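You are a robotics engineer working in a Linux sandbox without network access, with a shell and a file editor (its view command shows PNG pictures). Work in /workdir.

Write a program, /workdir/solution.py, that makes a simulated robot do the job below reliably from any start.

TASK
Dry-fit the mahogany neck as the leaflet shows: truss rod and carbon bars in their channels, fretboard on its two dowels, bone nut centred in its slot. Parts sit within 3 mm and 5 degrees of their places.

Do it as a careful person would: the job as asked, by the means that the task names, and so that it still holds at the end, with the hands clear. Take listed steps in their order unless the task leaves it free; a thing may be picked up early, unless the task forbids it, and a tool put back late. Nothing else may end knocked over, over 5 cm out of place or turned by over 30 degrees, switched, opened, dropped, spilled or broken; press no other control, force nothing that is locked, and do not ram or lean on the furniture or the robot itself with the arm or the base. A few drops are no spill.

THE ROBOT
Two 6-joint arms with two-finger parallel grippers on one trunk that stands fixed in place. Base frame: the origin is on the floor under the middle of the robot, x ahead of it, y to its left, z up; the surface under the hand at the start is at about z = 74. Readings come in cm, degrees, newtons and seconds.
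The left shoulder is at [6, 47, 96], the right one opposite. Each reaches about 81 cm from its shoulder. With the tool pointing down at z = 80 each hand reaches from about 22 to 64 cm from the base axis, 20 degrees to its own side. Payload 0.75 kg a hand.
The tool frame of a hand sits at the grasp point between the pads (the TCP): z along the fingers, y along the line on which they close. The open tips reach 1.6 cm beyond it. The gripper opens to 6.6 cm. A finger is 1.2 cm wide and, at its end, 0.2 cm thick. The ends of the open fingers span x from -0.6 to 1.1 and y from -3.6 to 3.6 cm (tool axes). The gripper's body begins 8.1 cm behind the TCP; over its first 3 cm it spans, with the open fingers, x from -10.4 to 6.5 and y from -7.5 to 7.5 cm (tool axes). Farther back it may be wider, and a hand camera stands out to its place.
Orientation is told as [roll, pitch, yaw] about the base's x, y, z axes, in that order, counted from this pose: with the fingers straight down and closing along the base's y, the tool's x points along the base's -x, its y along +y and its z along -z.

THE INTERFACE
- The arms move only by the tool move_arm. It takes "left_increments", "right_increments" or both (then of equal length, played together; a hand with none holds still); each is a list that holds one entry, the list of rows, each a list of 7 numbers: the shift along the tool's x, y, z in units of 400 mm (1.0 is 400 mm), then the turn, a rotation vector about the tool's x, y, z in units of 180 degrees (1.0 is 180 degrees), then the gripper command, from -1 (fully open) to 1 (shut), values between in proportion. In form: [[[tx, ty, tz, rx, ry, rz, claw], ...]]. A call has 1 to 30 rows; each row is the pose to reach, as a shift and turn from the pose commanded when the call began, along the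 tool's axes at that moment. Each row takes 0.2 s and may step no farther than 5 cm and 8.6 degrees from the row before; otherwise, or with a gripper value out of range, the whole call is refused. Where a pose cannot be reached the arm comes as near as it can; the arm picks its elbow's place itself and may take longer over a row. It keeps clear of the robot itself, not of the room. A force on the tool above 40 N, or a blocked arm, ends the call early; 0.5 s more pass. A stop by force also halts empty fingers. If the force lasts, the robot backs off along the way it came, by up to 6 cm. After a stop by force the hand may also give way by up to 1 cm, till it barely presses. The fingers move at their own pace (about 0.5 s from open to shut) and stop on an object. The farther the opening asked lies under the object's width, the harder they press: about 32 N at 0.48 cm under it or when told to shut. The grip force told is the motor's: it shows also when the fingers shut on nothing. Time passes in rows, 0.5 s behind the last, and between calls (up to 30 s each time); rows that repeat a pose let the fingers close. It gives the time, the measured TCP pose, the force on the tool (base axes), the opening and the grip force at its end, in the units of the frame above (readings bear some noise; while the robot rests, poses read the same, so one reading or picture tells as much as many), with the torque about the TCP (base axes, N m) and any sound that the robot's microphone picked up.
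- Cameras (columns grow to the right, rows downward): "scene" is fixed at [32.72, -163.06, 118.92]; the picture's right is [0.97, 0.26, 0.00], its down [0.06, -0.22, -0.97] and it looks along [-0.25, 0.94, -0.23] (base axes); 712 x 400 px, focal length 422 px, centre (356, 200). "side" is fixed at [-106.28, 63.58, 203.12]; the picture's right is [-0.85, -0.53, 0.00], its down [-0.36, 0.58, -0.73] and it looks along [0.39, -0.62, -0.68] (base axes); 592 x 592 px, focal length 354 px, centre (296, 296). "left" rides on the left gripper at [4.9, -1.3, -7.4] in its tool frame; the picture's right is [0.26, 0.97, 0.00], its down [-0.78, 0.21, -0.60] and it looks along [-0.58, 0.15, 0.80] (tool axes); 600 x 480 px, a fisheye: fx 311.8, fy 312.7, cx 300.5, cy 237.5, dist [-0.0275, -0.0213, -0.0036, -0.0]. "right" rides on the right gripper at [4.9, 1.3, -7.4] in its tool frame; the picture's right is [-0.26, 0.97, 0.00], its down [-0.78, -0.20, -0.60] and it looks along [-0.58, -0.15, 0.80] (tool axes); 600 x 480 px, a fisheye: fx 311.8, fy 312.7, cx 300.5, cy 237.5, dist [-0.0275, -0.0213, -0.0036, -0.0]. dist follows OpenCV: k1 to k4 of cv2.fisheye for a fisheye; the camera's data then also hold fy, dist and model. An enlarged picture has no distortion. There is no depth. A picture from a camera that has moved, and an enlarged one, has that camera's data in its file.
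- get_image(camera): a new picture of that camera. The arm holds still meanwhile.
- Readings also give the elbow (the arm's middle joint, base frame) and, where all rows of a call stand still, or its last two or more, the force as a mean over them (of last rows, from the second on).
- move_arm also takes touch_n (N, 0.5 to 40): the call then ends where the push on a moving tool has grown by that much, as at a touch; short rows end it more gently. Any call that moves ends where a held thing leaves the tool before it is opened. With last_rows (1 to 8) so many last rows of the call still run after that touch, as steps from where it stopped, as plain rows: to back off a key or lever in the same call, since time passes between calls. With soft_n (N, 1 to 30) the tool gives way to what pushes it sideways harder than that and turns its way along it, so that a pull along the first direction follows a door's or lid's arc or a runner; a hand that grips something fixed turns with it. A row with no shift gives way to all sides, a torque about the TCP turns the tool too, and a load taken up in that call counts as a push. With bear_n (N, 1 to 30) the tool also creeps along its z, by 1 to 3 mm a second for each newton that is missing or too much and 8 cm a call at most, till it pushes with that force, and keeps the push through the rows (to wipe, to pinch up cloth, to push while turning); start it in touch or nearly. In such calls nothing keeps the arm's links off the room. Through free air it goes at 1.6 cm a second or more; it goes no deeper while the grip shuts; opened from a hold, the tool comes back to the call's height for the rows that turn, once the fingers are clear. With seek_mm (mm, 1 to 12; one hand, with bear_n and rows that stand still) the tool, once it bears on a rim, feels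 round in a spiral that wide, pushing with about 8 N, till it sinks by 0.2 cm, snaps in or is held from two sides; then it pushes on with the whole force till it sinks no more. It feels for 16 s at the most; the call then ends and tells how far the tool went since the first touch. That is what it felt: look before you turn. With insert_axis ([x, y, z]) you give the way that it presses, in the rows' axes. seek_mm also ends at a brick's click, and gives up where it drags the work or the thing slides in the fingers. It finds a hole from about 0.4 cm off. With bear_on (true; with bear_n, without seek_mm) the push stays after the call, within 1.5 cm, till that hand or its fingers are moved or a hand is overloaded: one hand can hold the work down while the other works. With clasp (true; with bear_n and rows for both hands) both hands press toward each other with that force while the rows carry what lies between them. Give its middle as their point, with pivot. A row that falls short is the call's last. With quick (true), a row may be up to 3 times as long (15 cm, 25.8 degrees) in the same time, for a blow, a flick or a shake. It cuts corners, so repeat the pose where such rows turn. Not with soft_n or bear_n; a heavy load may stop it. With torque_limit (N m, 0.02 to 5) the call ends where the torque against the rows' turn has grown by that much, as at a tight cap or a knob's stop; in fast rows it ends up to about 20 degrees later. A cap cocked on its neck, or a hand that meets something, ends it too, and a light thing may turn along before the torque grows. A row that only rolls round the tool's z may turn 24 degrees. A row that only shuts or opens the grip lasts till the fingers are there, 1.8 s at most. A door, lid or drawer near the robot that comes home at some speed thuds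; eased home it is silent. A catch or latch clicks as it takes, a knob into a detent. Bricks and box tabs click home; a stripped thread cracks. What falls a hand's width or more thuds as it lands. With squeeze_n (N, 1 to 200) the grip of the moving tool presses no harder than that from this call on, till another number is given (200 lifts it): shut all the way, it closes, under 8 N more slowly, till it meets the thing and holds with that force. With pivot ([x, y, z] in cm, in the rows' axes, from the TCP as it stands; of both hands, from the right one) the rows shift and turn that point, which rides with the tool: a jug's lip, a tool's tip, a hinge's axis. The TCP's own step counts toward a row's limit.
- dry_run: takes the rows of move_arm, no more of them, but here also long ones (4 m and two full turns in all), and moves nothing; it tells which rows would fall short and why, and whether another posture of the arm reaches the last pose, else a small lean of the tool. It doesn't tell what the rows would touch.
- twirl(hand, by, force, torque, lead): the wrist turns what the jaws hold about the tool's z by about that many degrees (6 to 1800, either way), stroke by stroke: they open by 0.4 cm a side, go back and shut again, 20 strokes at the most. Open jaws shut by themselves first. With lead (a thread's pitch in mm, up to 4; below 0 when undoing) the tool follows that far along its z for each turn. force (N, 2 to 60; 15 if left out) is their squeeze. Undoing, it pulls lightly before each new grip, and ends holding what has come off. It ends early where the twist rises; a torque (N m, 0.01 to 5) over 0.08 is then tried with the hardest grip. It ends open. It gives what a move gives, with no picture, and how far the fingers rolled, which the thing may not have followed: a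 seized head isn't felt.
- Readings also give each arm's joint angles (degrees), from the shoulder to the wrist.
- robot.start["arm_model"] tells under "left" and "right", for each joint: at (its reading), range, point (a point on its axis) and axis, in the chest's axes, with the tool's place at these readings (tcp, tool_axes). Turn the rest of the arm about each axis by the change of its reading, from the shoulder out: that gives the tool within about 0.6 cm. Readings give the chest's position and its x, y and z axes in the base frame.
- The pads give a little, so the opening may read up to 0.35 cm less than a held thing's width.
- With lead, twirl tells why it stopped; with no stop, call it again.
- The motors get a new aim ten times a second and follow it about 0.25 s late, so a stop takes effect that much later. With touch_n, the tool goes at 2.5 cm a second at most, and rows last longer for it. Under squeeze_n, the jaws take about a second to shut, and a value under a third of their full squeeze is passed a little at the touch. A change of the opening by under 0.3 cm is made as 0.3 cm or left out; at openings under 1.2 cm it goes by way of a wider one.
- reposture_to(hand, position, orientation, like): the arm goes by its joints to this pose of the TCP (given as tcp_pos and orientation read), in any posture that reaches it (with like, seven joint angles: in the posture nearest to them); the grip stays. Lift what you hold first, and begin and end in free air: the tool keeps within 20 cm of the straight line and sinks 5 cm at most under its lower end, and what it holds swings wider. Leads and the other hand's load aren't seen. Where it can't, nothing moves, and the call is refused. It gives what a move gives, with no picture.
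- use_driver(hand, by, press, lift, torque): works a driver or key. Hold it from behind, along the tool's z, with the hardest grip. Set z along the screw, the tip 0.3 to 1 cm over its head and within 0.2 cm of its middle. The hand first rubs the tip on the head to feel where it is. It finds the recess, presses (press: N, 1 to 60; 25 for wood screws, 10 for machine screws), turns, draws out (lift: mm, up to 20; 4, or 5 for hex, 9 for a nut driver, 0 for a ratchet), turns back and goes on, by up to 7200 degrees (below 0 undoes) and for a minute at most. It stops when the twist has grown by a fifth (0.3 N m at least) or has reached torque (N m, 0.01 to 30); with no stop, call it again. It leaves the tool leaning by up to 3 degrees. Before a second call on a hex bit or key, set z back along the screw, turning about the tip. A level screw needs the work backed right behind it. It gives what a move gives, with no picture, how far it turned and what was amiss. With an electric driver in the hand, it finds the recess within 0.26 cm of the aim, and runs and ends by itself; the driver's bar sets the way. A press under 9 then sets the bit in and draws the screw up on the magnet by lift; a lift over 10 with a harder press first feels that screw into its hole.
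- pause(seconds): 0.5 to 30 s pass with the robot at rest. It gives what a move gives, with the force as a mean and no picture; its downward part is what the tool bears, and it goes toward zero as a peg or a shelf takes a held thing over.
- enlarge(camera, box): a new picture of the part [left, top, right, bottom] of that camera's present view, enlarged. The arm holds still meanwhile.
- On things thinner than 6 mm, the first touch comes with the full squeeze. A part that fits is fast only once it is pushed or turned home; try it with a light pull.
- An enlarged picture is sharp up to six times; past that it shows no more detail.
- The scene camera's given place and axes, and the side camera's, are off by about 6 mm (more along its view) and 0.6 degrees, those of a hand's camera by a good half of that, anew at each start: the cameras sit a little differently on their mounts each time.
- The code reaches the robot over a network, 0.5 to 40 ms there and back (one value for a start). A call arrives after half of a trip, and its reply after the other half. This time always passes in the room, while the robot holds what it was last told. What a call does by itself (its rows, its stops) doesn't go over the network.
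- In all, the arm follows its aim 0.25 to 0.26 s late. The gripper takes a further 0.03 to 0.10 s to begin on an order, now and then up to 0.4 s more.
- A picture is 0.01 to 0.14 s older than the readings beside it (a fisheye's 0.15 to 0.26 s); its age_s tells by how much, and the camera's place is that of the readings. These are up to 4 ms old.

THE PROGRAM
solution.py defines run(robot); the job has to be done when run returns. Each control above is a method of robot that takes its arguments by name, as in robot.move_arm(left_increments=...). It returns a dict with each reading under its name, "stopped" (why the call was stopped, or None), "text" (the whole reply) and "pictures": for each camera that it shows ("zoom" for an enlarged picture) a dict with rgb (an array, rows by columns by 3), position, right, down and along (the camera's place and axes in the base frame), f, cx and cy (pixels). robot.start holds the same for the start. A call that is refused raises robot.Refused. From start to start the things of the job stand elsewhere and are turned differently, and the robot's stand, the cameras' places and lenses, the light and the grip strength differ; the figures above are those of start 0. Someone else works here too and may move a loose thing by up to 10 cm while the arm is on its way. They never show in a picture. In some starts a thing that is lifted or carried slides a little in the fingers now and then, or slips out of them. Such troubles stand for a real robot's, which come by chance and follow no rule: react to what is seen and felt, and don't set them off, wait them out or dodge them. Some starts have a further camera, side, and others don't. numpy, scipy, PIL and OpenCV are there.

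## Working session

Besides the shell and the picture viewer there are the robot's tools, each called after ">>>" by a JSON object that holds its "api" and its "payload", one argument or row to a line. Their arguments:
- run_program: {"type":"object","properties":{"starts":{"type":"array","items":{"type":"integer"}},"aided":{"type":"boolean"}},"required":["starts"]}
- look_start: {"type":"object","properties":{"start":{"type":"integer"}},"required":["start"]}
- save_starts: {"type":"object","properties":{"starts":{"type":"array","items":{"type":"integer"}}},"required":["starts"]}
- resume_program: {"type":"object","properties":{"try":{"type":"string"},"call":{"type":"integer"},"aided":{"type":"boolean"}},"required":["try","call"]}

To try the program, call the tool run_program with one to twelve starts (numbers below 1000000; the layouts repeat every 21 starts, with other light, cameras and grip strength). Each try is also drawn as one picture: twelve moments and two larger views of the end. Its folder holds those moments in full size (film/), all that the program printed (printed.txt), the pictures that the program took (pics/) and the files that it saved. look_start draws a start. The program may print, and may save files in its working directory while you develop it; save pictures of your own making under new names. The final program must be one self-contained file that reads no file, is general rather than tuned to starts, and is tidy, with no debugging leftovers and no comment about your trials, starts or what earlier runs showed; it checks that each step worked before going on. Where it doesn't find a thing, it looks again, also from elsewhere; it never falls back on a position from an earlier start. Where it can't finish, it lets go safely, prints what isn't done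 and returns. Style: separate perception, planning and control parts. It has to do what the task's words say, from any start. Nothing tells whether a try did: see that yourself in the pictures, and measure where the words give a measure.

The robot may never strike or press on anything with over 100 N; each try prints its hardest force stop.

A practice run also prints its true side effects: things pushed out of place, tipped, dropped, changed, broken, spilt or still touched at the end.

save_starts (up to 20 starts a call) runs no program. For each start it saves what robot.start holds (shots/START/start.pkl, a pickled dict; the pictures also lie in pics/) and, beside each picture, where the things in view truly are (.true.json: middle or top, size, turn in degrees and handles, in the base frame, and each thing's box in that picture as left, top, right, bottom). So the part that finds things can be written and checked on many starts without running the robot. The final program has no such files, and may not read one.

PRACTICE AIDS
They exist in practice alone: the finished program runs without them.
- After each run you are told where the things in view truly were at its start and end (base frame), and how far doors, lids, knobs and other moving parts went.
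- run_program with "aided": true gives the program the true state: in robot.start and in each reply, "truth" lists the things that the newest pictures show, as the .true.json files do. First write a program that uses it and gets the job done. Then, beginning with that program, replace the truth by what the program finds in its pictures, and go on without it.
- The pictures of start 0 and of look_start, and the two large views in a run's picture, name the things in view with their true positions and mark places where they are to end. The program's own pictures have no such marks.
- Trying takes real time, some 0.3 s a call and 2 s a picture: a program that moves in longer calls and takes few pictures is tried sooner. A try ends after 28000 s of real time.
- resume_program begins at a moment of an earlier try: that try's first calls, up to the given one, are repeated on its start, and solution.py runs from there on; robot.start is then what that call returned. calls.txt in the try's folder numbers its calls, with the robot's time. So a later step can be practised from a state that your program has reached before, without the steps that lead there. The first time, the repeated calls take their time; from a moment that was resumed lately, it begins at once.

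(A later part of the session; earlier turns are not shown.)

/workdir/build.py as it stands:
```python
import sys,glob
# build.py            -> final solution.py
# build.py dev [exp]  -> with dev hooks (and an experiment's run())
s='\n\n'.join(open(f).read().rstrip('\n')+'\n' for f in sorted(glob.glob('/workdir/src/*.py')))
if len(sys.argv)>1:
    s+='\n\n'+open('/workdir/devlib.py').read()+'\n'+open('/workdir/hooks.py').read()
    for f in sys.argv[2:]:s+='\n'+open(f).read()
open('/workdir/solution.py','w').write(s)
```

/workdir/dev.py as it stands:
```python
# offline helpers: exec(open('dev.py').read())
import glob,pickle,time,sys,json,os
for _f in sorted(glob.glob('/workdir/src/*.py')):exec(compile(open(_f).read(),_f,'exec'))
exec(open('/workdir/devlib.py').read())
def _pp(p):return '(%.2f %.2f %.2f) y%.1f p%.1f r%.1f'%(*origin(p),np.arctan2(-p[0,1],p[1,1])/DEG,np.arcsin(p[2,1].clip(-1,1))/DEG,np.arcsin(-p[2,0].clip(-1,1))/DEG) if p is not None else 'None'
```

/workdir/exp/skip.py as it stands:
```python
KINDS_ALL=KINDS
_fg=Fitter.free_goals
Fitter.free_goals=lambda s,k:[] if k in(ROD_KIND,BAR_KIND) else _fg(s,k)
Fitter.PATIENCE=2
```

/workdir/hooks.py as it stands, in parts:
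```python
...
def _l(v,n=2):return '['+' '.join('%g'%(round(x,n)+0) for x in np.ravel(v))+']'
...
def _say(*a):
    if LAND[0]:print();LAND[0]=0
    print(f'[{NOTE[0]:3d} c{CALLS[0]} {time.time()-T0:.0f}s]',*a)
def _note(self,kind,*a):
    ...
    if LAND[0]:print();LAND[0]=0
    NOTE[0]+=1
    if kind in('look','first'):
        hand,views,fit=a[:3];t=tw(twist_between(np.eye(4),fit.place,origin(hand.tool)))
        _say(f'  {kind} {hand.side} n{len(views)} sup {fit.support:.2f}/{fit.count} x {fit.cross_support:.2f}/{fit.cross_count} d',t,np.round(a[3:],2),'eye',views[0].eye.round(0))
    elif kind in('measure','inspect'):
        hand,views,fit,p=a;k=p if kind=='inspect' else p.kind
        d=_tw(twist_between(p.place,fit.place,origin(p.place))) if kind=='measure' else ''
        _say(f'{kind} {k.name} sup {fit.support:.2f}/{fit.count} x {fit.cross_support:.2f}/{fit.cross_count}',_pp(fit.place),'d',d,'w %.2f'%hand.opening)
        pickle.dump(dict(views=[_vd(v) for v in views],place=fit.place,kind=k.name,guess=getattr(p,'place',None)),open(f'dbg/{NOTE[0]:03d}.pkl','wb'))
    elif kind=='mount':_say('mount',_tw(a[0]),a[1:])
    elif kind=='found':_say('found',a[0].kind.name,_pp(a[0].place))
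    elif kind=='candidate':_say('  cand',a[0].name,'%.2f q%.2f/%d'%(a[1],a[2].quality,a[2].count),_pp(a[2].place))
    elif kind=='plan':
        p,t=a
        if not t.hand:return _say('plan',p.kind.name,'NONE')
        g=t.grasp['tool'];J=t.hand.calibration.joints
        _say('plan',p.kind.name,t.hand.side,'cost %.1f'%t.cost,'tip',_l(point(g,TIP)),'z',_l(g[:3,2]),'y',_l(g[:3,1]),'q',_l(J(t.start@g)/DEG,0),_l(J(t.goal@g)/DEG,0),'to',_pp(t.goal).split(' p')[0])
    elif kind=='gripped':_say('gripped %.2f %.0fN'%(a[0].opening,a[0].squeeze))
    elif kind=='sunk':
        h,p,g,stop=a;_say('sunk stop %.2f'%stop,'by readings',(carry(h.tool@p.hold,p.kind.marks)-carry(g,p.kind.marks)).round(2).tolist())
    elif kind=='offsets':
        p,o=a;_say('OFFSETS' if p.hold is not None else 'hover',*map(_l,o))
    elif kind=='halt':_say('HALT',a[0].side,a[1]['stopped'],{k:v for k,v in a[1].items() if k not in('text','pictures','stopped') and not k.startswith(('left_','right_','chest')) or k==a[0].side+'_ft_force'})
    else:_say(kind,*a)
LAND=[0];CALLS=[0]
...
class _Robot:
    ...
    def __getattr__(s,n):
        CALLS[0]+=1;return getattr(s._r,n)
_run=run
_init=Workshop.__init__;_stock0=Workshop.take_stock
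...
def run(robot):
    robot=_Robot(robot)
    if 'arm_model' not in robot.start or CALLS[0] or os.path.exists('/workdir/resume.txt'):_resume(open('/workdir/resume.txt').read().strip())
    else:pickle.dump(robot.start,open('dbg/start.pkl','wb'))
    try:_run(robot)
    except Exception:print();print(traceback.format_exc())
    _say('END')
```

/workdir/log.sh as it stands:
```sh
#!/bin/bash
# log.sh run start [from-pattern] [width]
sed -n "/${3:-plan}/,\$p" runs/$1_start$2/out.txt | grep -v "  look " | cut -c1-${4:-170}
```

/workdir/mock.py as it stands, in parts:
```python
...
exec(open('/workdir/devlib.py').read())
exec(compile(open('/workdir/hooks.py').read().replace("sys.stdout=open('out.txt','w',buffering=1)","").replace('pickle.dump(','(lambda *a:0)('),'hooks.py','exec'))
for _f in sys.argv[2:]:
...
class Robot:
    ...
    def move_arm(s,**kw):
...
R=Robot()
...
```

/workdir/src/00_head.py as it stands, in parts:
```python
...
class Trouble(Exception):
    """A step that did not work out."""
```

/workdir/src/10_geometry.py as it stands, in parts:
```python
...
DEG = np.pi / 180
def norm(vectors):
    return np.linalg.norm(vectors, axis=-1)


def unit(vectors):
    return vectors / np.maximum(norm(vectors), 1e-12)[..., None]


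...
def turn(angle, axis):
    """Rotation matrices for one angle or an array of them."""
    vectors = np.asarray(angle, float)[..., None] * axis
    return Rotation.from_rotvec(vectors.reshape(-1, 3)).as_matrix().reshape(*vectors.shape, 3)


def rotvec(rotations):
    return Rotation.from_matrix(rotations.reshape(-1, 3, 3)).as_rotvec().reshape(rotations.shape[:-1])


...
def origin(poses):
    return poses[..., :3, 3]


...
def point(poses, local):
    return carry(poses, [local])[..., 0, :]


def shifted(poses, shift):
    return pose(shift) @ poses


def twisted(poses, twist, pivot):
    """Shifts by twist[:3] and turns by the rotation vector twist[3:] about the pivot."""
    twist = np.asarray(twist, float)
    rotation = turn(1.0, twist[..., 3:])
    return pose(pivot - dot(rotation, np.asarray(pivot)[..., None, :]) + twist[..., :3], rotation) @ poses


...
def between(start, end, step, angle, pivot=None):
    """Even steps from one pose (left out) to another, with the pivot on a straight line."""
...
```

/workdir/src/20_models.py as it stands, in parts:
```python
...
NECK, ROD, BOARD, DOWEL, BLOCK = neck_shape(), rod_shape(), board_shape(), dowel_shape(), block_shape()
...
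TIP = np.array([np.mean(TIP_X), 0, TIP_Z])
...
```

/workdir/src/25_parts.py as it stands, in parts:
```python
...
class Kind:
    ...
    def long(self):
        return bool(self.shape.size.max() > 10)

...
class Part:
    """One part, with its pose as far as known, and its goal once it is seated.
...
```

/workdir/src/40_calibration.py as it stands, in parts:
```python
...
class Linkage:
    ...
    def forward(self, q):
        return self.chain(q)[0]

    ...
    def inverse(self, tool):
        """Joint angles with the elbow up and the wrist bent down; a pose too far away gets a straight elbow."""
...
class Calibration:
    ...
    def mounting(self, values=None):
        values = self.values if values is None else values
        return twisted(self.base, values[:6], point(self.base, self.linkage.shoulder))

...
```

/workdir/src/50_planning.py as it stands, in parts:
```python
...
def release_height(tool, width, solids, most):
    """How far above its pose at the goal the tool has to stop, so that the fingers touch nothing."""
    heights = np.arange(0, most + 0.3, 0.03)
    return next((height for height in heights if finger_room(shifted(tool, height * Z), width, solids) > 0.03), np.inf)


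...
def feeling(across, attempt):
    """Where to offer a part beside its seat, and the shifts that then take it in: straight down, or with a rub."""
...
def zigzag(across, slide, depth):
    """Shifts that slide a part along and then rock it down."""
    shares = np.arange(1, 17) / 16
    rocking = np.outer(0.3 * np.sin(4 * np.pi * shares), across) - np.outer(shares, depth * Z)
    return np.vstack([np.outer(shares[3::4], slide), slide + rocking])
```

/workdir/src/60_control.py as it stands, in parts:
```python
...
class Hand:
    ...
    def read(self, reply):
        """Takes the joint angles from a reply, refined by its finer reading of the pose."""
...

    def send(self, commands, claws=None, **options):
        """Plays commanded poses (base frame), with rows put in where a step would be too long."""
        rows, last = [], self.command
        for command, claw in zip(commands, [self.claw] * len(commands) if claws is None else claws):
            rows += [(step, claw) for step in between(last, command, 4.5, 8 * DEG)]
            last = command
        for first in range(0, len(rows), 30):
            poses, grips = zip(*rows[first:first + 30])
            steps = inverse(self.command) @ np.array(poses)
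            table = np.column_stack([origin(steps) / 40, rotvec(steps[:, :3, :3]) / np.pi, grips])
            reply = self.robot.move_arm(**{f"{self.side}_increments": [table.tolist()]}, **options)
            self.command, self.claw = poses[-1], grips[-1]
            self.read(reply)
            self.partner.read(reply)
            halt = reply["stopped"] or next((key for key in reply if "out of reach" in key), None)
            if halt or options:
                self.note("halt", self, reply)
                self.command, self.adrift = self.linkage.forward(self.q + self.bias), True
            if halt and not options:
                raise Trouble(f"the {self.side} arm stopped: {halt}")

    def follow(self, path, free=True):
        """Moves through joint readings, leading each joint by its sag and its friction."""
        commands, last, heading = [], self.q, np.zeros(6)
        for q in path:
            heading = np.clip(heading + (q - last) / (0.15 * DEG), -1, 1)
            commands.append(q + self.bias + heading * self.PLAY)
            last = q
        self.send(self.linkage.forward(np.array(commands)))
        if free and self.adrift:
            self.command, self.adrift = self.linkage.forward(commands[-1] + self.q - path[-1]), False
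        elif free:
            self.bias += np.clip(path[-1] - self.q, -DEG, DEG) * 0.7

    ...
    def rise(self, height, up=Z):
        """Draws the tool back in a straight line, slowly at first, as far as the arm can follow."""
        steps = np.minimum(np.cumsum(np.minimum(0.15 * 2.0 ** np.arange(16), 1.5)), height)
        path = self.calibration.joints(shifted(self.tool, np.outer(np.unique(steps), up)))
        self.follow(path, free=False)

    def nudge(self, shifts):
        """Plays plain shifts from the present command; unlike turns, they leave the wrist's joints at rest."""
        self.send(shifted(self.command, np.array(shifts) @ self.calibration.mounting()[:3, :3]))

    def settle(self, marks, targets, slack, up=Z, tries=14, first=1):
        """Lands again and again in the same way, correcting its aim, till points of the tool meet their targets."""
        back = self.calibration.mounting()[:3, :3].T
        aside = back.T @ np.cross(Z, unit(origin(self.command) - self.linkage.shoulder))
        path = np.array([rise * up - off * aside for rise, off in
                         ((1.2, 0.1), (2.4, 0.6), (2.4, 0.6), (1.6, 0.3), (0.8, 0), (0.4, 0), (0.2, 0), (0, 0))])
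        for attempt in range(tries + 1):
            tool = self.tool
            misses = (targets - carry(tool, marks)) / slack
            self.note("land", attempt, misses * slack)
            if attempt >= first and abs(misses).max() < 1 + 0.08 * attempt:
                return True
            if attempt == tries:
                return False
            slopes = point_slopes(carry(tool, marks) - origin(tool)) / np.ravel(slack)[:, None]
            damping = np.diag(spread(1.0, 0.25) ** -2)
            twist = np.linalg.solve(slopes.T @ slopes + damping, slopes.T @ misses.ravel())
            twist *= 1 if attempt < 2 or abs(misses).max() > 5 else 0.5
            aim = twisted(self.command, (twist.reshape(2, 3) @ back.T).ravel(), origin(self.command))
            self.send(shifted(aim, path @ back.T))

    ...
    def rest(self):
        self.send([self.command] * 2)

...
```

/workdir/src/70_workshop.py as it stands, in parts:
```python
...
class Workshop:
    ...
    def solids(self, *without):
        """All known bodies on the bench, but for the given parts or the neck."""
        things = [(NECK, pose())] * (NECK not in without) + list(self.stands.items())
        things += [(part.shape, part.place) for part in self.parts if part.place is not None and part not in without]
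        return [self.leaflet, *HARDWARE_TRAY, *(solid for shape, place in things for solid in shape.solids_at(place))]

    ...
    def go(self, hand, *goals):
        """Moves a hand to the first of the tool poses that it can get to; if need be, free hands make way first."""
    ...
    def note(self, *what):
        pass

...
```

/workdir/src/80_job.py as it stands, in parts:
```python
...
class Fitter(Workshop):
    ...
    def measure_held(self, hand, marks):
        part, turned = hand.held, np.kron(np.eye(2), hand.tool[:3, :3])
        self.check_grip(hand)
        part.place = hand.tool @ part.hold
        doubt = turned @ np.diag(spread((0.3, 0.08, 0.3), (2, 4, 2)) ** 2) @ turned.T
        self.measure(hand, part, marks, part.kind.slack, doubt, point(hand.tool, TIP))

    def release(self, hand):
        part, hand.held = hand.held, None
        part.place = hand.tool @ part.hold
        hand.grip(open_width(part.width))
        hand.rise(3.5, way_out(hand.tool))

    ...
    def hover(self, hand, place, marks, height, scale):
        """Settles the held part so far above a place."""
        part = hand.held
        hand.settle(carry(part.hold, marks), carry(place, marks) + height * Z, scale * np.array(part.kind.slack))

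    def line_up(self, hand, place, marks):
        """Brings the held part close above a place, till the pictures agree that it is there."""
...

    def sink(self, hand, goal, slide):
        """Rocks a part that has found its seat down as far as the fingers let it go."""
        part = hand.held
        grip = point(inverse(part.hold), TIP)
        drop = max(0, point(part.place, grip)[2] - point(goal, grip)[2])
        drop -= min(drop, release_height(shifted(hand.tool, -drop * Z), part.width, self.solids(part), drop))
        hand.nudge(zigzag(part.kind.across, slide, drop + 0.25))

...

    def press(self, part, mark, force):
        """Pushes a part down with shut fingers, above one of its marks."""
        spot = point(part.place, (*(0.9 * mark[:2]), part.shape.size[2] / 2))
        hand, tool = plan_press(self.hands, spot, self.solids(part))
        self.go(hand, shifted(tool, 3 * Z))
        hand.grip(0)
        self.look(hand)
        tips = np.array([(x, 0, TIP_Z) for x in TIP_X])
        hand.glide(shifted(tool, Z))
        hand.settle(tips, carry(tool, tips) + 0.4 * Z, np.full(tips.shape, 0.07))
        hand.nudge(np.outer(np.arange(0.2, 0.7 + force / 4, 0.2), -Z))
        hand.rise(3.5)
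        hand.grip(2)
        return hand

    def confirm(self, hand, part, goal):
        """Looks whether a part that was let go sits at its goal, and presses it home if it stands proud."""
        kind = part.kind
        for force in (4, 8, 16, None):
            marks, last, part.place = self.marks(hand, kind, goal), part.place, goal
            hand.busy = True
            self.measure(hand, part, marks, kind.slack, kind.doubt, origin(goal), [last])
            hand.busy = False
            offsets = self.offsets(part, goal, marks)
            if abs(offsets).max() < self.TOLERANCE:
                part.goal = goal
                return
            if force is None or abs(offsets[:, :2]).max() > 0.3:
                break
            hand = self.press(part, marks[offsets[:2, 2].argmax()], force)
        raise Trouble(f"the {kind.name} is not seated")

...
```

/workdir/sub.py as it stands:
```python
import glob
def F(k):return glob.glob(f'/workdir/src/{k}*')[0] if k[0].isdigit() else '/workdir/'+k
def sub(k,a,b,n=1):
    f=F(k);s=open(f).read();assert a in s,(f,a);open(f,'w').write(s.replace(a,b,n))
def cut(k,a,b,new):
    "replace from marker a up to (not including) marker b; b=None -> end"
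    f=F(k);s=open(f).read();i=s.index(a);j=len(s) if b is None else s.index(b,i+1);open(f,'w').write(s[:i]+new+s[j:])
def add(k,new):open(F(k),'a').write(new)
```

```bash
cd /workdir; ./log.sh 023 13 plan 180 | head -24; ./log.sh 023 10 plan 180 | head -40; grep -n "move_arm" runs/023_start3/calls.txt | sed -n '1,3p' | cut -c1-400; sed -n '232,236p;250,254p' runs/023_start3/calls.txt | cut -c1-600
```

```text
[ 46 c137 229s] plan dowel right cost 0.2 tip [0 0 0.3] z [0 0 -1] y [1 0 0] q [54 44 80 -2 56 -125] [18 28 106 -2 47 1] to (1.25 -29.21 2.80) y110.0
[ 50 c150 251s] measure dowel sup 0.68/157 x 0.68/65 (-6.93 -0.97 0.85) y-88.5 p-0.1 r-0.0 d [-0.02 -0.09 -0.03][-0.9 0.8 0] w 3.41
      land 14/-17 29/-29 9/22 12/5      land 11/10 13/10 13/18 11/-16 8/-7 14/-25 18/-12 9/-5
[ 51 c163 268s] gripped 0.47 24N
[ 55 c176 298s] measure dowel sup 0.73/81 x 0.72/40 (0.76 -29.09 5.50) y110.4 p-4.0 r-0.3 d [-0.18 -0.23 0.02][1.1 -3.7 0.1] w 0.47
      land 18/-33 56/-23 9/-8
[ 59 c189 317s] measure dowel sup 0.73/82 x 0.77/44 (1.15 -29.20 4.30) y109.5 p-0.1 r0.6 d [-0.19 0.03 -0.13][-0.8 -0.2 0.1] w 0.47
      land 10/-15 7/-2 14/-7 13/-4 13/-0 9/-9 6/2 6/-3
[ 60 c196 331s] hover [-0.04 0 0.18] [-0.06 0.02 0.18]
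[ 64 c207 350s] measure dowel sup 0.73/44 x 0.70/10 (1.29 -29.17 3.72) y109.5 p-0.1 r0.8 d [-0.03 -0.02 -0.06][-0.3 0.4 0] w 0.47
[ 65 c207 350s] OFFSETS [0.05 0.03 0.92] [0.04 0.05 0.92]
[ 69 c218 371s] measure dowel sup 0.73/33 x 0.80/10 (1.33 -29.14 3.42) y109.4 p2.1 r0.9 d [-0.06 -0.01 0.02][-0.9 2.5 0] w 0.47
[ 70 c218 371s] OFFSETS [0.05 0.04 0.62] [0.11 0.09 0.62]
[ 74 c229 392s] measure dowel sup 1.00/11 x 1.00/10 (1.32 -29.25 2.85) y109.5 p42.1 r0.4 d [-0.13 -0.14 -0.1][-13.1 38 -0.1] w 0.47
Setback: the dowel is not where it should be.
[ 75 c233 406s] HALT right t: 343.4 | left_tcp_pos: [25.76, 40.07, 100.09] | left_orientation: [-1.5, -1.4, 0.7] | left_ft_force: [-0.1, -0.6, -1.0] | left_torque: [0.01, -0.06, 0.
[ 75 c235 408s] NOWAY right q [ 21.  29.  95.  -6.  63. -34.] other [-20. -27. 128.   0.  79. -20.] [[73.0, 71.0, 23.0, 0.0, 87.0, 74.0]] [-19.57  15.98   4.66]
[ 75 c237 409s] NOWAY right q [ 21.  27.  95.  -6.  65. -34.] other [-19. -28. 127.  -0.  79. -20.] [[70.0, 73.0, 19.0, -0.0, 88.0, 117.0]] [-16.7   15.68   4.66]
[ 75 c239 411s] NOWAY right q [ 22.  26.  95.  -6.  67. -34.] other [-19. -26. 127.   0.  80. -19.] [[68.0, 107.0, -51.0, -0.0, 126.0, 25.0]] [-13.68  16.3    4.66]
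[ 92 c330 528s] found fretboard None
[ 93 c330 533s]   cand truss rod 0.29 q0.04/827 (-7.97 -6.89 1.94) y169.1 p2.6 r0.0
[ 94 c330 533s]   cand truss rod 0.28 q0.04/780 (-8.55 -10.49 2.12) y168.3 p3.0 r-0.0
[ 95 c330 533s] found truss rod None
[ 96 c330 535s]   cand carbon bar 0.77 q0.44/691 (-17.40 -0.46 2.57) y0.1 p-4.3 r0.1
[ 46 c138 235s] plan dowel right cost 0.3 tip [0 0 0.3] z [0 0 -1] y [1 0 0] q [47 49 70 2 61 -131] [3 32 99 2 50 -54] to (1.25 -29.21 2.80) y150.0
[ 50 c153 264s] measure dowel sup 0.75/180 x 0.81/72 (-6.22 7.52 0.87) y-89.7 p0.1 r-0.1 d [-0.02 0.01 0][-0.5 0.1 -0.1] w 2.21
      land 12/-3 8/-8      land 13/-8 17/38 19/-20 6/-24 13/5 7/2
[ 51 c162 275s] gripped 0.46 33N
[ 55 c175 300s] measure dowel sup 0.74/65 x 0.74/38 (0.63 -29.21 5.39) y149.7 p-5.6 r-2.1 d [-0.34 -0.2 -0.07][5.3 -0.8 -0.1] w 0.46
      land 25/-22 19/-26 29/-15 21/-11 3/-14
[ 59 c190 322s] measure dowel sup 0.70/71 x 0.72/40 (1.12 -29.19 4.23) y150.0 p4.9 r1.4 d [-0.12 0.04 -0.26][-5.5 1.8 0] w 0.46
      land 15/-8 16/1 10/1 26/15 43/-25 10/12 27/-1 21/5 8/-3 25/14 19/-11 11/-8 20/-6 13/-6
[ 60 c203 347s] hover [0.02 -0.02 0.21] [0.05 0.13 0.2]
[ 64 c215 368s] measure dowel sup 0.71/28 x 1.00/4 (1.33 -29.13 3.56) y150.1 p5.0 r1.8 d [-0.05 0.03 -0.37][-0.4 0 0.2] w 0.46
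[ 65 c215 368s] OFFSETS [0.07 0 0.76] [0.1 0.16 0.75]
[ 69 c227 394s] measure dowel sup 0.50/36 x 0.64/14 (1.20 -29.05 3.44) y151.4 p-33.7 r2.4 d [-0.19 0.21 0.19][33.3 -19.6 1] w 0.46
[ 70 c227 394s] OFFSETS [0.23 0.58 0.79] [-0.33 -0.25 0.48]
[ 74 c238 417s] measure dowel sup 0.71/17 x 0.75/12 (1.35 -28.93 2.84) y151.5 p-33.0 r2.2 d [0.08 0.21 -0.45][-0.5 0.8 0.3] w 0.46
[ 75 c238 417s] OFFSETS [0.37 0.69 0.19] [-0.17 -0.13 -0.1]
      land 10/-27 29/-27 7/-20
[ 79 c252 448s] measure dowel sup 0.40/57 x 0.38/40 (1.28 -29.02 4.80) y149.9 p10.6 r-0.8 d [-0.04 0.2 0.25][-8.5 6.8 -0.2] w 0.46
Setback: the dowel is not where it should be.
[ 80 c257 464s] HALT right t: 391.2 | left_tcp_pos: [25.73, 40.03, 100.61] | left_orientation: [-1.6, -2.0, -0.3] | left_ft_force: [-0.1, 0.0, 0.1] | left_torque: [-0.04, -0.05, -0
[ 80 c259 465s] NOWAY right q [ 18.  42.  81. -32.  82. -49.] other [-19. -27. 127.  -0.  79. -19.] [[50.0, 80.0, 12.0, 32.0, 112.0, 58.0]] [-15.59  15.89   4.37]
[ 97 c352 580s] found fretboard None
[ 98 c352 585s]   cand truss rod 1.17 q0.72/844 (-9.78 5.94 1.89) y175.6 p2.4 r0.0
[ 99 c352 585s] found truss rod (-9.78 5.94 1.89) y175.6 p2.4 r0.0
[100 c352 588s]   cand carbon bar 1.08 q0.71/803 (-14.25 0.58 1.78) y-3.8 p0.7 r0.1
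[101 c352 588s] found carbon bar (-14.25 0.58 1.78) y-3.8 p0.7 r0.1
[102 c352 590s]   cand carbon bar 0.83 q0.44/754 (-14.51 -3.76 2.15) y-3.7 p-2.2 r0.1
[103 c352 590s]   cand carbon bar 0.78 q0.39/678 (-18.48 -4.51 2.48) y-2.8 p-3.6 r0.1
[104 c352 590s] found carbon bar None
[105 c352 597s]   cand nut 1.61 q0.86/330 (-19.26 20.83 0.46) y13.4 p2.0 r3.9
[108 c362 619s] inspect nut sup 0.77/311 x 0.46/79 (-19.17 20.79 0.30) y14.3 p1.8 r4.2 d  w 6.60
[109 c362 619s] found nut (-19.17 20.79 0.30) y14.3 p1.8 r4.2
[110 c362 621s]   cand dowel 1.45 q0.88/132 (-11.80 32.06 0.52) y19.9 p2.0 r-0.2
[113 c371 629s] inspect dowel sup 0.93/120 x 0.81/48 (-11.55 31.35 0.20) y20.9 p2.8 r-0.3 d  w 6.60
[114 c371 629s] found dowel (-11.55 31.35 0.20) y20.9 p2.8 r-0.3
[115 c371 631s]   cand dowel 1.43 q0.87/122 (-11.81 32.04 0.55) y19.9 p2.0 r-0.3
[118 c380 639s] inspect dowel sup 0.97/101 x 1.00/44 (-11.57 31.66 0.47) y26.2 p0.2 r0.1 d  w 6.60
[119 c380 639s] found dowel (-11.57 31.66 0.47) y26.2 p0.2 r0.1
[120 c380 640s] plan dowel left cost 3.2 tip [0 -0.15 0.42] z [0 0.64 -0.77] y [1 0 0] q [-27 33 119 -79 38 -47] [-40 54 65 -46 37 -111] to (1.25 13.15 2.80) y-170.0
[124 c394 657s] measure dowel sup 0.62/135 x 0.61/56 (-11.79 31.45 0.90) y175.6 p-3.4 r-1.1 d [-0.22 -0.21 0.43][3.3 0.7 -0.5] w 3.41
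      land 14/-12 35/-4 12/5 15/1 8/17 16/-11 5/3      land 6/-11 4/1
1:1 5.4 s move_arm
2:2 7.1 s move_arm
3:3 8.0 s move_arm
232 328.2 s move_arm
233 330.3 s move_arm
234 331.8 s move_arm
235 333.3 s move_arm
236 334.5 s move_arm
250 345.1 s move_arm
251 347.3 s move_arm
252 350.6 s move_arm
253 352.2 s move_arm
254 357.1 s move_arm
```

```bash
cd /workdir; ls shots | head -30; ls shots/3/pics; python3 -c "
import json;d=json.load(open('shots/3/pics/'+[f for f in __import__('os').listdir('shots/3/pics') if f.endswith('side.true.json') or f.endswith('scene.true.json')][0]));print(json.dumps(d)[:3500])"; cat devlib.py; cat show.py
```

```text
0
1
10
11
12
13
14
15
16
17
18
19
2
20
3
4
5
6
7
8
9
000_left.json
000_left.png
000_left.true.json
000_right.json
000_right.png
000_right.true.json
000_scene.json
000_scene.png
000_scene.true.json
000_side.json
000_side.png
000_side.true.json
{"time_s": 0.0, "things": [{"name": "blue truss rod", "centre": [37.6, -26.8, 75.8], "size": [42.8, 0.9, 0.9], "yaw": -83.0, "tilt": 0, "foot_top_z": [75.4, 76.3], "box": [123, 284, 171, 325]}, {"name": "carbon bar", "centre": [29.3, -27.8, 75.7], "size": [36.0, 0.5, 0.6], "yaw": -83.0, "tilt": 0, "foot_top_z": [75.4, 76.0], "box": [142, 288, 181, 323]}, {"name": "carbon bar", "centre": [33.5, -27.3, 75.7], "size": [36.0, 0.5, 0.6], "yaw": -83.0, "tilt": 0, "foot_top_z": [75.4, 76.0], "box": [135, 288, 174, 322]}, {"name": "dotted fretboard", "centre": [60.4, -31.2, 75.7], "size": [47.0, 5.8, 0.6], "yaw": -87.0, "tilt": 0, "foot_top_z": [75.4, 76.0], "box": [87, 273, 152, 314]}, {"name": "black dowel", "centre": [53.9, -1.7, 74.9], "size": [0.6, 0.6, 1.8], "yaw": -90.0, "tilt": 0, "foot_top_z": [74.0, 75.8]}, {"name": "black dowel", "centre": [41.4, 2.2, 74.9], "size": [0.6, 0.6, 1.8], "yaw":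 89.0, "tilt": 0, "foot_top_z": [74.0, 75.8]}, {"name": "bone top nut", "centre": [29.3, 12.9, 74.6], "size": [4.3, 0.5, 1.2], "yaw": 49.0, "tilt": 0, "foot_top_z": [74.0, 75.2]}, {"name": "dowel block", "centre": [34.5, 4.0, 75.0], "size": [9.0, 9.0, 2.0], "yaw": -90.0, "tilt": 0, "foot_top_z": [74.0, 76.0], "box": [94, 328, 125, 346]}, {"name": "rod rest", "centre": [33.5, -27.3, 74.8], "size": [28.0, 11.2, 1.6], "yaw": -83.0, "tilt": 0, "foot_top_z": [74.0, 75.6], "box": [132, 291, 179, 321]}, {"name": "mahogany neck", "centre": [48.0, -20.4, 76.0], "size": [64.1, 7.4, 2.2], "yaw": -90.0, "tilt": 0, "foot_top_z": [74.9, 77.1], "box": [71, 277, 168, 340]}, {"name": "brown pickup box lid flap", "centre": [44.5, 26.2, 74.1], "handles": [[44.5, 24.7, 74.1]], "moves": "turns", "axis": [-1.0, 0.0, 0.0], "pivot": [44.5, 28.4, 74.1], "now": 0.0, "shut_open": [90.0, 0.0], "box": [32, 356, 64, 371]}, {"name": "fretboard rest", "centre": [60.4, -31.2, 74.7], "size": [29.6, 6.8, 1.4], "yaw": -87.0, "tilt": 0, "foot_top_z": [74.0, 75.4], "box": [104, 282, 145, 308]}, {"name": "gold speed knob", "centre": [38.5, -62.3, 76.5], "size": [2.5, 2.4, 1.4], "yaw": 90.0, "tilt": 0, "foot_top_z": [75.8, 77.2]}, {"name": "gold speed knob", "centre": [32.7, -62.3, 76.5], "size": [2.5, 2.4, 1.4], "yaw": 90.0, "tilt": 0, "foot_top_z": [75.8, 77.2]}, {"name": "thumbwheel post", "centre": [44.3, -62.5, 76.5], "size": [1.8, 1.8, 2.6], "yaw": 90.0, "tilt": 0, "foot_top_z": [75.2, 77.8]}, {"name": "brown pickup box right lid wing", "centre": [33.3, 35.7, 74.1], "handles": [[31.6, 34.5, 74.1]], "moves": "turns", "axis": [0.0, 1.0, 0.0], "pivot": [35.3, 36.0, 74.1], "now": 0.0, "shut_open": [90.0, 0.0], "box": [28, 389, 40, 397]}]}
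np.set_printoptions(precision=3,suppress=True,linewidth=190)
def dot_at(im,u,col,r=1.2):
    if np.all(abs(u)<5000):cv2.circle(im,tuple(int(v) for v in np.round(u*16)),int(r*16),col,-1,cv2.LINE_AA,4)
def canvas(view):return np.ascontiguousarray(view.picture['rgb'][...,::-1]).copy()
def draw(view,shape,place,im=None,reach=.06):
    im=canvas(view) if im is None else im
    m=match_edges(view,shape,place,reach)
    if not len(m.points):return im
    ok=m.found&(abs(m.misses(place))<3*np.hypot(.4*m.pixel,.012))
    for u,k in zip(view.pixels(carry(place,m.points)),ok):dot_at(im,u,(0,255,0) if k else(255,0,255),1.3)
    return im
def wire(view,solids,im=None,col=(0,255,255)):
    im=canvas(view) if im is None else im
    for s in solids:
        for u in view.pixels(s.wires(.15)):dot_at(im,u,col,.7)
    return im
def sheet(ims,cols=4,size=400,out='/workdir/v/a.png'):
    o=[]
    for i in ims:
        s=size/max(i.shape[:2]);i=cv2.resize(i,None,fx=s,fy=s,interpolation=cv2.INTER_AREA if s<1 else cv2.INTER_CUBIC);o.append(i)
    h=max(i.shape[0] for i in o);w=max(i.shape[1] for i in o)
    o=[cv2.copyMakeBorder(i,0,h-i.shape[0],0,w-i.shape[1],0) for i in o]
    while len(o)%cols:o.append(o[0]*0)
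    cv2.imwrite(out,np.vstack([np.hstack(o[k:k+cols]) for k in range(0,len(o),cols)]))
def label(im,t):
    cv2.putText(im,t,(4,22),0,.7,(0,0,0),4);cv2.putText(im,t,(4,22),0,.7,(0,255,255),1);return im
def tw(t):return np.r_[t[:3],t[3:]/DEG]
def load_survey(d):
    S=pickle.load(open(glob.glob(f'/workdir/runs/{d}*/survey.pkl')[0],'rb'));V=[]
    for e in S['views']:
        v=View(e['picture']);vars(v).update(e);v.fingers=[Solid(c) for c in e['fingers']];V.append(v)
    return S,V
def part_ortho(V,place,xs,ys,z,cell,maxres=.06):
    import warnings;warnings.simplefilter('ignore')
    G0=plane_grid(xs,ys,z,cell);GG=carry(place,G0.reshape(-1,3)).reshape(G0.shape);out=[];FF=[finger_free(v) for v in V]
    for k in range(0,GG.shape[1],200):
        G=GG[:,k:k+200];st=[np.full(G.shape,np.nan,np.float32)]
        C=G[::5,::5]
        for v,ff in zip(V,FF):
            res=norm(C-v.eye)/v.focal/(unit(v.eye-C)@place[:3,2])
            if not((res<maxres)&(res>0)).any():continue
            ok=v.shows(C.reshape(-1,3)).reshape(C.shape[:2])&(res<maxres)&(res>0)
            if not ok.any():continue
            px=v.pixels(G).astype(np.float32)
            ok=np.kron(ok,np.ones((5,5),bool))[:G.shape[0],:G.shape[1]]&(cv2.remap(ff,px,None,cv2.INTER_NEAREST)>0)
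            c=v.colours(px,.3);c[~ok]=np.nan;st.append(c)
        out.append(np.nanmedian(np.array(st),0))
    return np.nan_to_num(np.hstack(out)).clip(0,255).astype(np.uint8)[...,::-1].copy()
def ticks(im,xs,ys,cell):
    for y in range(int(np.ceil(ys[0])),int(ys[1])+1):
        c=int(round((y-ys[0])/cell));cv2.line(im,(c,0),(c,7),(255,255,0));cv2.putText(im,str(y),(c+2,16),0,.35,(255,0,0),1)
    for x in range(int(np.ceil(xs[0])),int(xs[1])+1):
        c=int(round((x-xs[0])/cell));cv2.line(im,(0,c),(7,c),(255,255,0));cv2.putText(im,str(x),(8,c+3),0,.35,(255,0,0),1)
    return im
def _solid(c,p):
    s=object.__new__(Solid);s.corners,s.planes=c,p;return s
def load_dbg(d,n):
    S=pickle.load(open(glob.glob(f'/workdir/runs/{d}*/dbg/{n:03d}.pkl')[0],'rb'));V=[]
    for e in S['views']:
        v=View(e['picture']);vars(v).update(e);v.fingers=[Solid(c) for c in e['fingers']];v.screens=[_solid(*s) for s in e['screens']];V.append(v)
    return V,S['place'],[k for k in KINDS if k.name==S['kind']][0],S
# show.py run n [n...] [size=..] [cols=..] [neck]
exec(open('/workdir/dev.py').read())
A=sys.argv[2:];kw=dict(a.split('=') for a in A if '=' in a);ims=[]
for n in [int(a) for a in A if a.isdigit()]:
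    V,p,k,S=load_dbg(sys.argv[1],n)
    for i,v in enumerate(V):
        if 'only' in kw and str(i) not in kw['only'].split(','):continue
        if 'zoom' in A and v.picture.get('model')=='fisheye':continue
        ims.append(label(canvas(v) if 'raw' in A else draw(v,NECK,np.eye(4)) if 'neck' in A else draw(v,k.shape,p),f'{n}.{i}'))
sheet(ims,int(kw.get('cols',4)),int(kw.get('size',400)))
```

```bash
cd /workdir; cat > /tmp/e.py <<'EOF'
import sys;sys.path.insert(0,'/workdir')
from sub import *
# ---- control
cut('60','    def send(self, commands','    def follow(self','''    def send(self, commands, claws=None, **limit):
        """Plays commanded poses (base frame), with rows put in where a step would be too long.

        A stop is a setback, unless a limit on the force is given.
        """
        rows, last = [], self.command
        for command, claw in zip(commands, [self.claw] * len(commands) if claws is None else claws):
            rows += [(step, claw) for step in between(last, command, 4.5, 8 * DEG)]
            last = command
        for first in range(0, len(rows), 30):
            poses, grips = zip(*rows[first:first + 30])
            steps = inverse(self.command) @ np.array(poses)
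            table = np.column_stack([origin(steps) / 40, rotvec(steps[:, :3, :3]) / np.pi, grips])
            reply = self.robot.move_arm(**{f"{self.side}_increments": [table.tolist()]}, **limit)
            self.command, self.claw = poses[-1], grips[-1]
            self.read(reply)
            self.partner.read(reply)
            halt = reply["stopped"] or next((key for key in reply if "out of reach" in key), None)
            if halt or limit:
                self.note("halt", self, reply)
            if halt:
                self.command, self.adrift = self.linkage.forward(self.q), True
                if limit:
                    return
                raise Trouble(f"the {self.side} arm stopped: {halt}")

''')
cut('60','    def nudge(self','    def settle(','''    def nudge(self, shifts, **limit):
        """Plays plain shifts from the present command; unlike turns, they leave the wrist's joints at rest."""
        self.send(shifted(self.command, np.array(shifts) @ self.calibration.mounting()[:3, :3]), **limit)

    def push(self, depth, force):
        """Goes straight down, by no more than the depth, till it pushes with the force."""
        self.nudge(np.outer(np.linspace(0, depth, 26)[1:], -Z), touch_n=force)

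''')
# ---- job
cut('80','    def sink(self','    def press(self','''    def room_to_sink(self, hand, goal):
        """How far the held part can go down to its goal before the fingers touch something."""
        part = hand.held
        grip = point(inverse(part.hold), TIP)
        drop = max(0, point(part.place, grip)[2] - point(goal, grip)[2])
        return drop - min(drop, release_height(shifted(hand.tool, -drop * Z), part.width, self.solids(part), drop))

    def rock_in(self, hand, goal, marks, onward):
        """Rocks a part down if it has found its seat; tells whether it will drop into place when it is let go."""
        part, kind = hand.held, hand.held.kind
        self.measure_held(hand, marks)
        offsets = self.offsets(part, goal, marks)
        for _ in range(2 if offsets[0, 2] < kind.seat - 0.15 and abs(offsets[0] @ kind.across) < 0.25 else 0):
            slide = onward * (0.3 - offsets[0] @ onward) * (kind.backoff > 0)
            hand.nudge(zigzag(kind.across, slide, self.room_to_sink(hand, goal) + 0.25))
            self.measure_held(hand, marks)
            offsets = self.offsets(part, goal, marks)
            highest = max(0.2, kind.seat / 2)
            if np.all(offsets[:2, 2] < (highest, kind.seat + 0.75 if kind.backoff else highest)):
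                if abs(offsets[:2, :2]).max() < 0.25:
                    return True
        return False

    def drive_in(self, hand, goal, marks):
        """Pushes a dowel on if it has found its hole, and tells so. Deep in the hole it is felt, not seen."""
        part, hold = hand.held, hand.held.hold
        with suppress(Trouble):
            self.measure_held(hand, marks)
        felt = origin(hand.tool @ hold)[2] - origin(goal)[2]
        self.note("felt", felt)
        if felt < part.kind.seat - 0.5:
            part.hold, part.place = hold, hand.tool @ hold
        elif self.offsets(part, goal, marks)[0, 2] > part.kind.seat - 0.15:
            return False
        hand.push(self.room_to_sink(hand, goal) + 1.0, 15)
        self.offsets(Part(part.kind, hand.tool @ part.hold), goal, marks)
        return True

    def seat(self, hand, goal):
        """Offers the held part to its seat, one end first if it is long, till it is so far in that it can be let go."""
        part = hand.held
        kind, marks = part.kind, self.marks(hand, part.kind, goal)
        lead = point(goal, marks[0])
        along = unit(lead - point(goal, marks[1]))
        onward = Y if kind is ROD_KIND else along
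        entry = twisted(goal, np.r_[kind.seat * Z - kind.backoff * onward, np.cross(Z, along) * kind.lean * DEG], lead)
        self.go(hand, shifted(entry, 1.5 * Z) @ inverse(part.hold))
        self.measure_held(hand, marks)
        for attempt in range(7):
            self.line_up(hand, entry, marks)
            aside, shifts = feeling(kind.across, attempt)
            self.hover(hand, shifted(entry, aside), marks, 0.15, 1)
            self.offsets(Part(kind, hand.tool @ part.hold), entry, marks)
            hand.nudge(shifts)
            if self.drive_in(hand, goal, marks) if kind is DOWEL_KIND else self.rock_in(hand, goal, marks, onward):
                return self.release(hand)
            hand.rise(kind.seat + 0.8)
        raise Trouble(f"the {kind.name} does not go in")

''')
sub('80','        hand.nudge(np.outer(np.arange(0.2, 0.7 + force / 4, 0.2), -Z))\n','        hand.push(1.2 + force / 12, force)\n')
sub('80','for force in (4, 8, 16, None):','for force in (15, 25, 35, 40, None) if kind is DOWEL_KIND else (8, 15, 25, None):')
# ---- hooks: truth
sub('hooks.py',"""        CALLS[0]+=1;return getattr(s._r,n)
""","""        CALLS[0]+=1;f=getattr(s._r,n)
        def g(**k):
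            r=f(**k);t=r.get('truth')
            if t and r.get('pictures'):_truth(t)
            return r
        return g
TR={};NECK0=[]
def _truth(t):
    t=t['things'] if isinstance(t,dict) else t
    for nm in('truss rod','carbon bar','black dowel','dotted fretboard','top nut','mahogany neck'):
        L=[e for e in t if e['name'].endswith(nm)]
        if L:TR[nm]=(CALLS[0],L)
    if not NECK0 and 'mahogany neck' in TR:NECK0.append(TR['mahogany neck'][1][0])
def _true(k,place):
    L=[v for n,v in TR.items() if n.endswith(k.name)]
    if not L or 'mahogany neck' not in TR:return ''
    n=TR['mahogany neck'][1][0];c=np.array(n['centre']);R=turn(-(n['yaw']+90)*DEG,Z)
    P=[(R@(e['centre']-c)+(0,0,c[2]-74),e) for e in L[0][1]];p,e=min(P,key=lambda x:norm(x[0]-origin(place)))
    m=c-NECK0[0]['centre']
    return 'T%s y%d t%d'%(_l(p,1),e['yaw']-n['yaw'],e['tilt'])+(' old' if CALLS[0]-L[0][0]>3 else '')+(' NECK%s %d'%(_l(m,1),n['yaw']-NECK0[0]['yaw']) if abs(m).max()>.15 or n['yaw']!=NECK0[0]['yaw'] else '')
""")
sub('hooks.py',"'w %.2f'%hand.opening)","'w %.2f'%hand.opening,_true(k,fit.place))")
cut('hooks.py',"    elif kind=='halt':","    else:_say(kind","""    elif kind=='halt':_say('HALT',a[0].side,(a[1]['stopped'] or '')[11:95],a[1][a[0].side+'_ft_force'],[k for k in a[1] if 'reach' in k],'tip',_l(point(a[0].tool,TIP)))
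""")
sub('hooks.py',"    robot=_Robot(robot)\n","    robot=_Robot(robot)\n    if robot.start.get('truth'):_truth(robot.start['truth'])\n")
EOF
python3 /tmp/e.py; python3 build.py dev exp/skip.py; timeout 300 python3 mock.py 13 exp/skip.py quiet 2>&1 | tail -20; cat mock.py | head -80
```

```text
[  1 c0 1s] plan dowel right cost 0.2 tip [0 0 0.3] z [0 0 -1] y [1 0 0] q [54 45 79 0 57 -129] [18 28 107 0 45 -2] to (1.25 -29.21 2.80) y110.0
[  2 c0 2s] felt 0.6515819644190839
[  3 c0 2s] HALT right  [0, 0, 0] [] tip [1.25 -29.21 2.16]
[  4 c0 2s] plan dowel left cost 0.2 tip [0 0 0.3] z [0 0 -1] y [1 0 0] q [-52 38 93 0 50 -130] [-46 51 62 0 67 124] to (1.25 13.15 2.80) y-80.0
[  5 c0 3s] felt 0.6515819644190217
[  6 c0 3s] HALT left  [0, 0, 0] [] tip [1.25 13.15 2.16]
[  7 c0 4s] plan fretboard right cost 0.7 tip [0 0.47 -0.03] z [0 0.34 -0.94] y [1 0 0] q [31 59 52 20 60 112] [35 36 95 25 41 107] to (0.00 -8.54 3.40) y-0.0
[  8 c0 6s] plan nut left cost 1.8 tip [0 0.36 0.45] z [0 -0.5 -0.87] y [1 0 0] q [-47 63 47 -13 41 25] [-55 37 94 41 38 -86] to (0.00 15.28 3.40) y90.0
All parts are seated.
MOCK 13 calls 172 pics 138 t 404 seated [0, 0, 0, 1, 1, 1, 1]
# offline logic test: python3 mock.py START [exp file]   (ideal arms, truth instead of fits, no contact)
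import sys,os,glob,pickle,json,time
ST=int(sys.argv[1]);D=f'/tmp/mock/x_start{ST}';os.makedirs(D,exist_ok=True);os.chdir(D)
for _f in sorted(glob.glob('/workdir/src/*.py')):exec(compile(open(_f).read(),_f,'exec'))
exec(open('/workdir/devlib.py').read())
exec(compile(open('/workdir/hooks.py').read().replace("sys.stdout=open('out.txt','w',buffering=1)","").replace('pickle.dump(','(lambda *a:0)('),'hooks.py','exec'))
for _f in sys.argv[2:]:
    if _f.endswith('.py'):exec(compile(open('/workdir/'+_f).read(),_f,'exec'))
LAY=json.load(open('/workdir/exp/layouts.json'))[str(ST%21)]
NK=pose((*LAY['neck'],74));BACK=inverse(NK)
class Refused(Exception):pass
class Robot:
    Refused=Refused
    def __init__(s):
        s.start=pickle.load(open(f'/workdir/shots/{ST%21}/start.pkl','rb'));s.calls=0;s.t=0;s.pics=0
        s.H={k:Hand(s,k) for k in('left','right')};s.cmd={k:h.command for k,h in s.H.items()};s.w={k:6.6 for k in s.H};s.held={}
        s.things=[[k,np.array(p)] for k in KINDS for p in LAY[k.name]]
    def tool(s,k):return BACK@s.cmd[k]
    def reply(s):
        r=dict(stopped=None)
        for k,h in s.H.items():
            q=h.linkage.inverse(s.cmd[k]);a=np.zeros(7);a[JOINTS]=q/DEG*h.linkage.signs;c=h.linkage.forward(q)
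            r|={k+'_joint angles':a,k+'_tcp_pos':origin(c),k+'_orientation':Rotation.from_matrix(c[:3,:3]@np.diag([-1.,1,-1])).as_euler('xyz',degrees=True),k+'_grip_width':s.w[k],k+'_grasp_force':30.*(k in s.held),k+'_ft_force':[0,0,0]}
            if norm(origin(c)-origin(s.cmd[k]))>.3:r['out of reach']=1
        return r
    def move_arm(s,**kw):
        s.calls+=1
        for k in s.H:
            if k+'_increments' not in kw:continue
            rows=np.array(kw[k+'_increments'][0]);s.t+=len(rows)*.2+.5;r=rows[-1];assert len(rows)<=30
            s.cmd[k]=s.cmd[k]@pose(r[:3]*40,turn(1.,r[3:6]*np.pi));w=3.3*(1-r[6]);T=s.tool(k)
            if k in s.held:
                th,hold,wd=s.held[k];th[1]=T@hold
                for g in th[0].goals:
                    g=min((g@y for y in th[0].symmetries),key=lambda p:norm(twist_between(p,th[1],origin(p))*[1,1,1,3,3,3]))
                    o=carry(th[1],th[0].marks)-carry(g,th[0].marks)
                    if abs(o[:,:2]).max()<1 and o[:,2].min()<th[0].seat-.1:th[1]=shifted(g,Z*max(0,o[:,2].min()))
                if w>wd:
                    del s.held[k]
                    for g in th[0].goals:
                        if norm(origin(g)-origin(th[1]))<1.5:th[1]=min((g@y for y in th[0].symmetries),key=lambda p:norm(twist_between(p,th[1],origin(p))))
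            elif w<s.w[k]:
                for th in s.things:
                    pts=carry(inverse(th[1])@T,[(x,y,z) for x in np.linspace(*TIP_X,5) for y in np.arange(-3.3,3.3,.05) for z in(1.55,1.3)])
                    ins=th[0].shape.solids[0].distance(pts)<0
                    if ins.any():
                        y=carry(inverse(T)@th[1],pts[ins])[:,1];wd=np.ptp(y)+.05
                        if wd>w and abs(y).max()<s.w[k]/2+.05:
                            th[1]=shifted(th[1],-T[:3,1]*(y.max()+y.min())/2);s.held[k]=th,inverse(T)@th[1],wd-.1
            s.w[k]=s.held[k][2] if k in s.held else w
        return s.reply()
    def reposture_to(s,hand,position,orientation,**kw):
        s.cmd[hand]=pose(position,Rotation.from_euler('xyz',orientation,degrees=True).as_matrix()@np.diag([-1.,1,-1]));return s.reply()
    def pic(s,k,zoom):
        s.pics+=1;c=s.cmd[k]@s.H[k].told_mount;p=dict(s.start['pictures'][k],position=origin(c),right=c[:3,0],down=c[:3,1],along=c[:3,2]);return p
    def get_image(s,camera):return dict(pictures={camera:s.pic(camera,0)})
    def enlarge(s,camera,box):return dict(pictures=dict(zoom=s.pic(camera,1)))
Hand.PLAY=Hand.PLAY*0
R=Robot()
def fit_shape(views,shape,guess,doubt,reaches,pivot=None):
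    if shape is NECK:return Fit(pose(),np.eye(6)*1e5,1,500,1,50)
    c=[p@y for k,p in R.things if k.shape is shape for y in k.symmetries]
    p=min(c,key=lambda p:norm(twist_between(guess,p,origin(guess))*[1,1,1,3,3,3]));ok=float(norm(origin(p)-origin(guess))<2.5)
    return Fit(p if ok else guess,np.eye(6)*1e4,ok,300,ok,20)
def search_neck(view,guess,*a):return guess
def _stock(self,*a,**k):
    for h in self.hands:
        if not h.calibration.tools:
            h.bias*=0;h.calibration=Calibration(h.linkage,BACK);h.calibration.learn(h.q,BACK@h.linkage.forward(h.q),np.eye(6)*1e-6);self.park(h)
    self.leaflet=leaflet_solid(np.array(LAY['leaflet']))
    self.stands={BLOCK:np.array(LAY['block']),ROD_REST:np.array(LAY['rod rest']),BOARD_REST:np.array(LAY['board rest'])}
    for k in KINDS:
        free=[p for kk,p in R.things if kk is k and not any(q.goal is not None and norm(origin(q.goal)-origin(p))<.5 for q in self.parts)]
        for part,p in zip([q for q in self.parts if q.kind is k and q.goal is None],free):part.place=p
Workshop.take_stock=_stock
if 'quiet' in sys.argv:
    _n0=_note
    def _note(self,kind,*a):
        if kind not in('look','land','measure','offsets','sunk','gripped','found'):_n0(self,kind,*a)
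    Workshop.note=_note;Hand.note=_note
```

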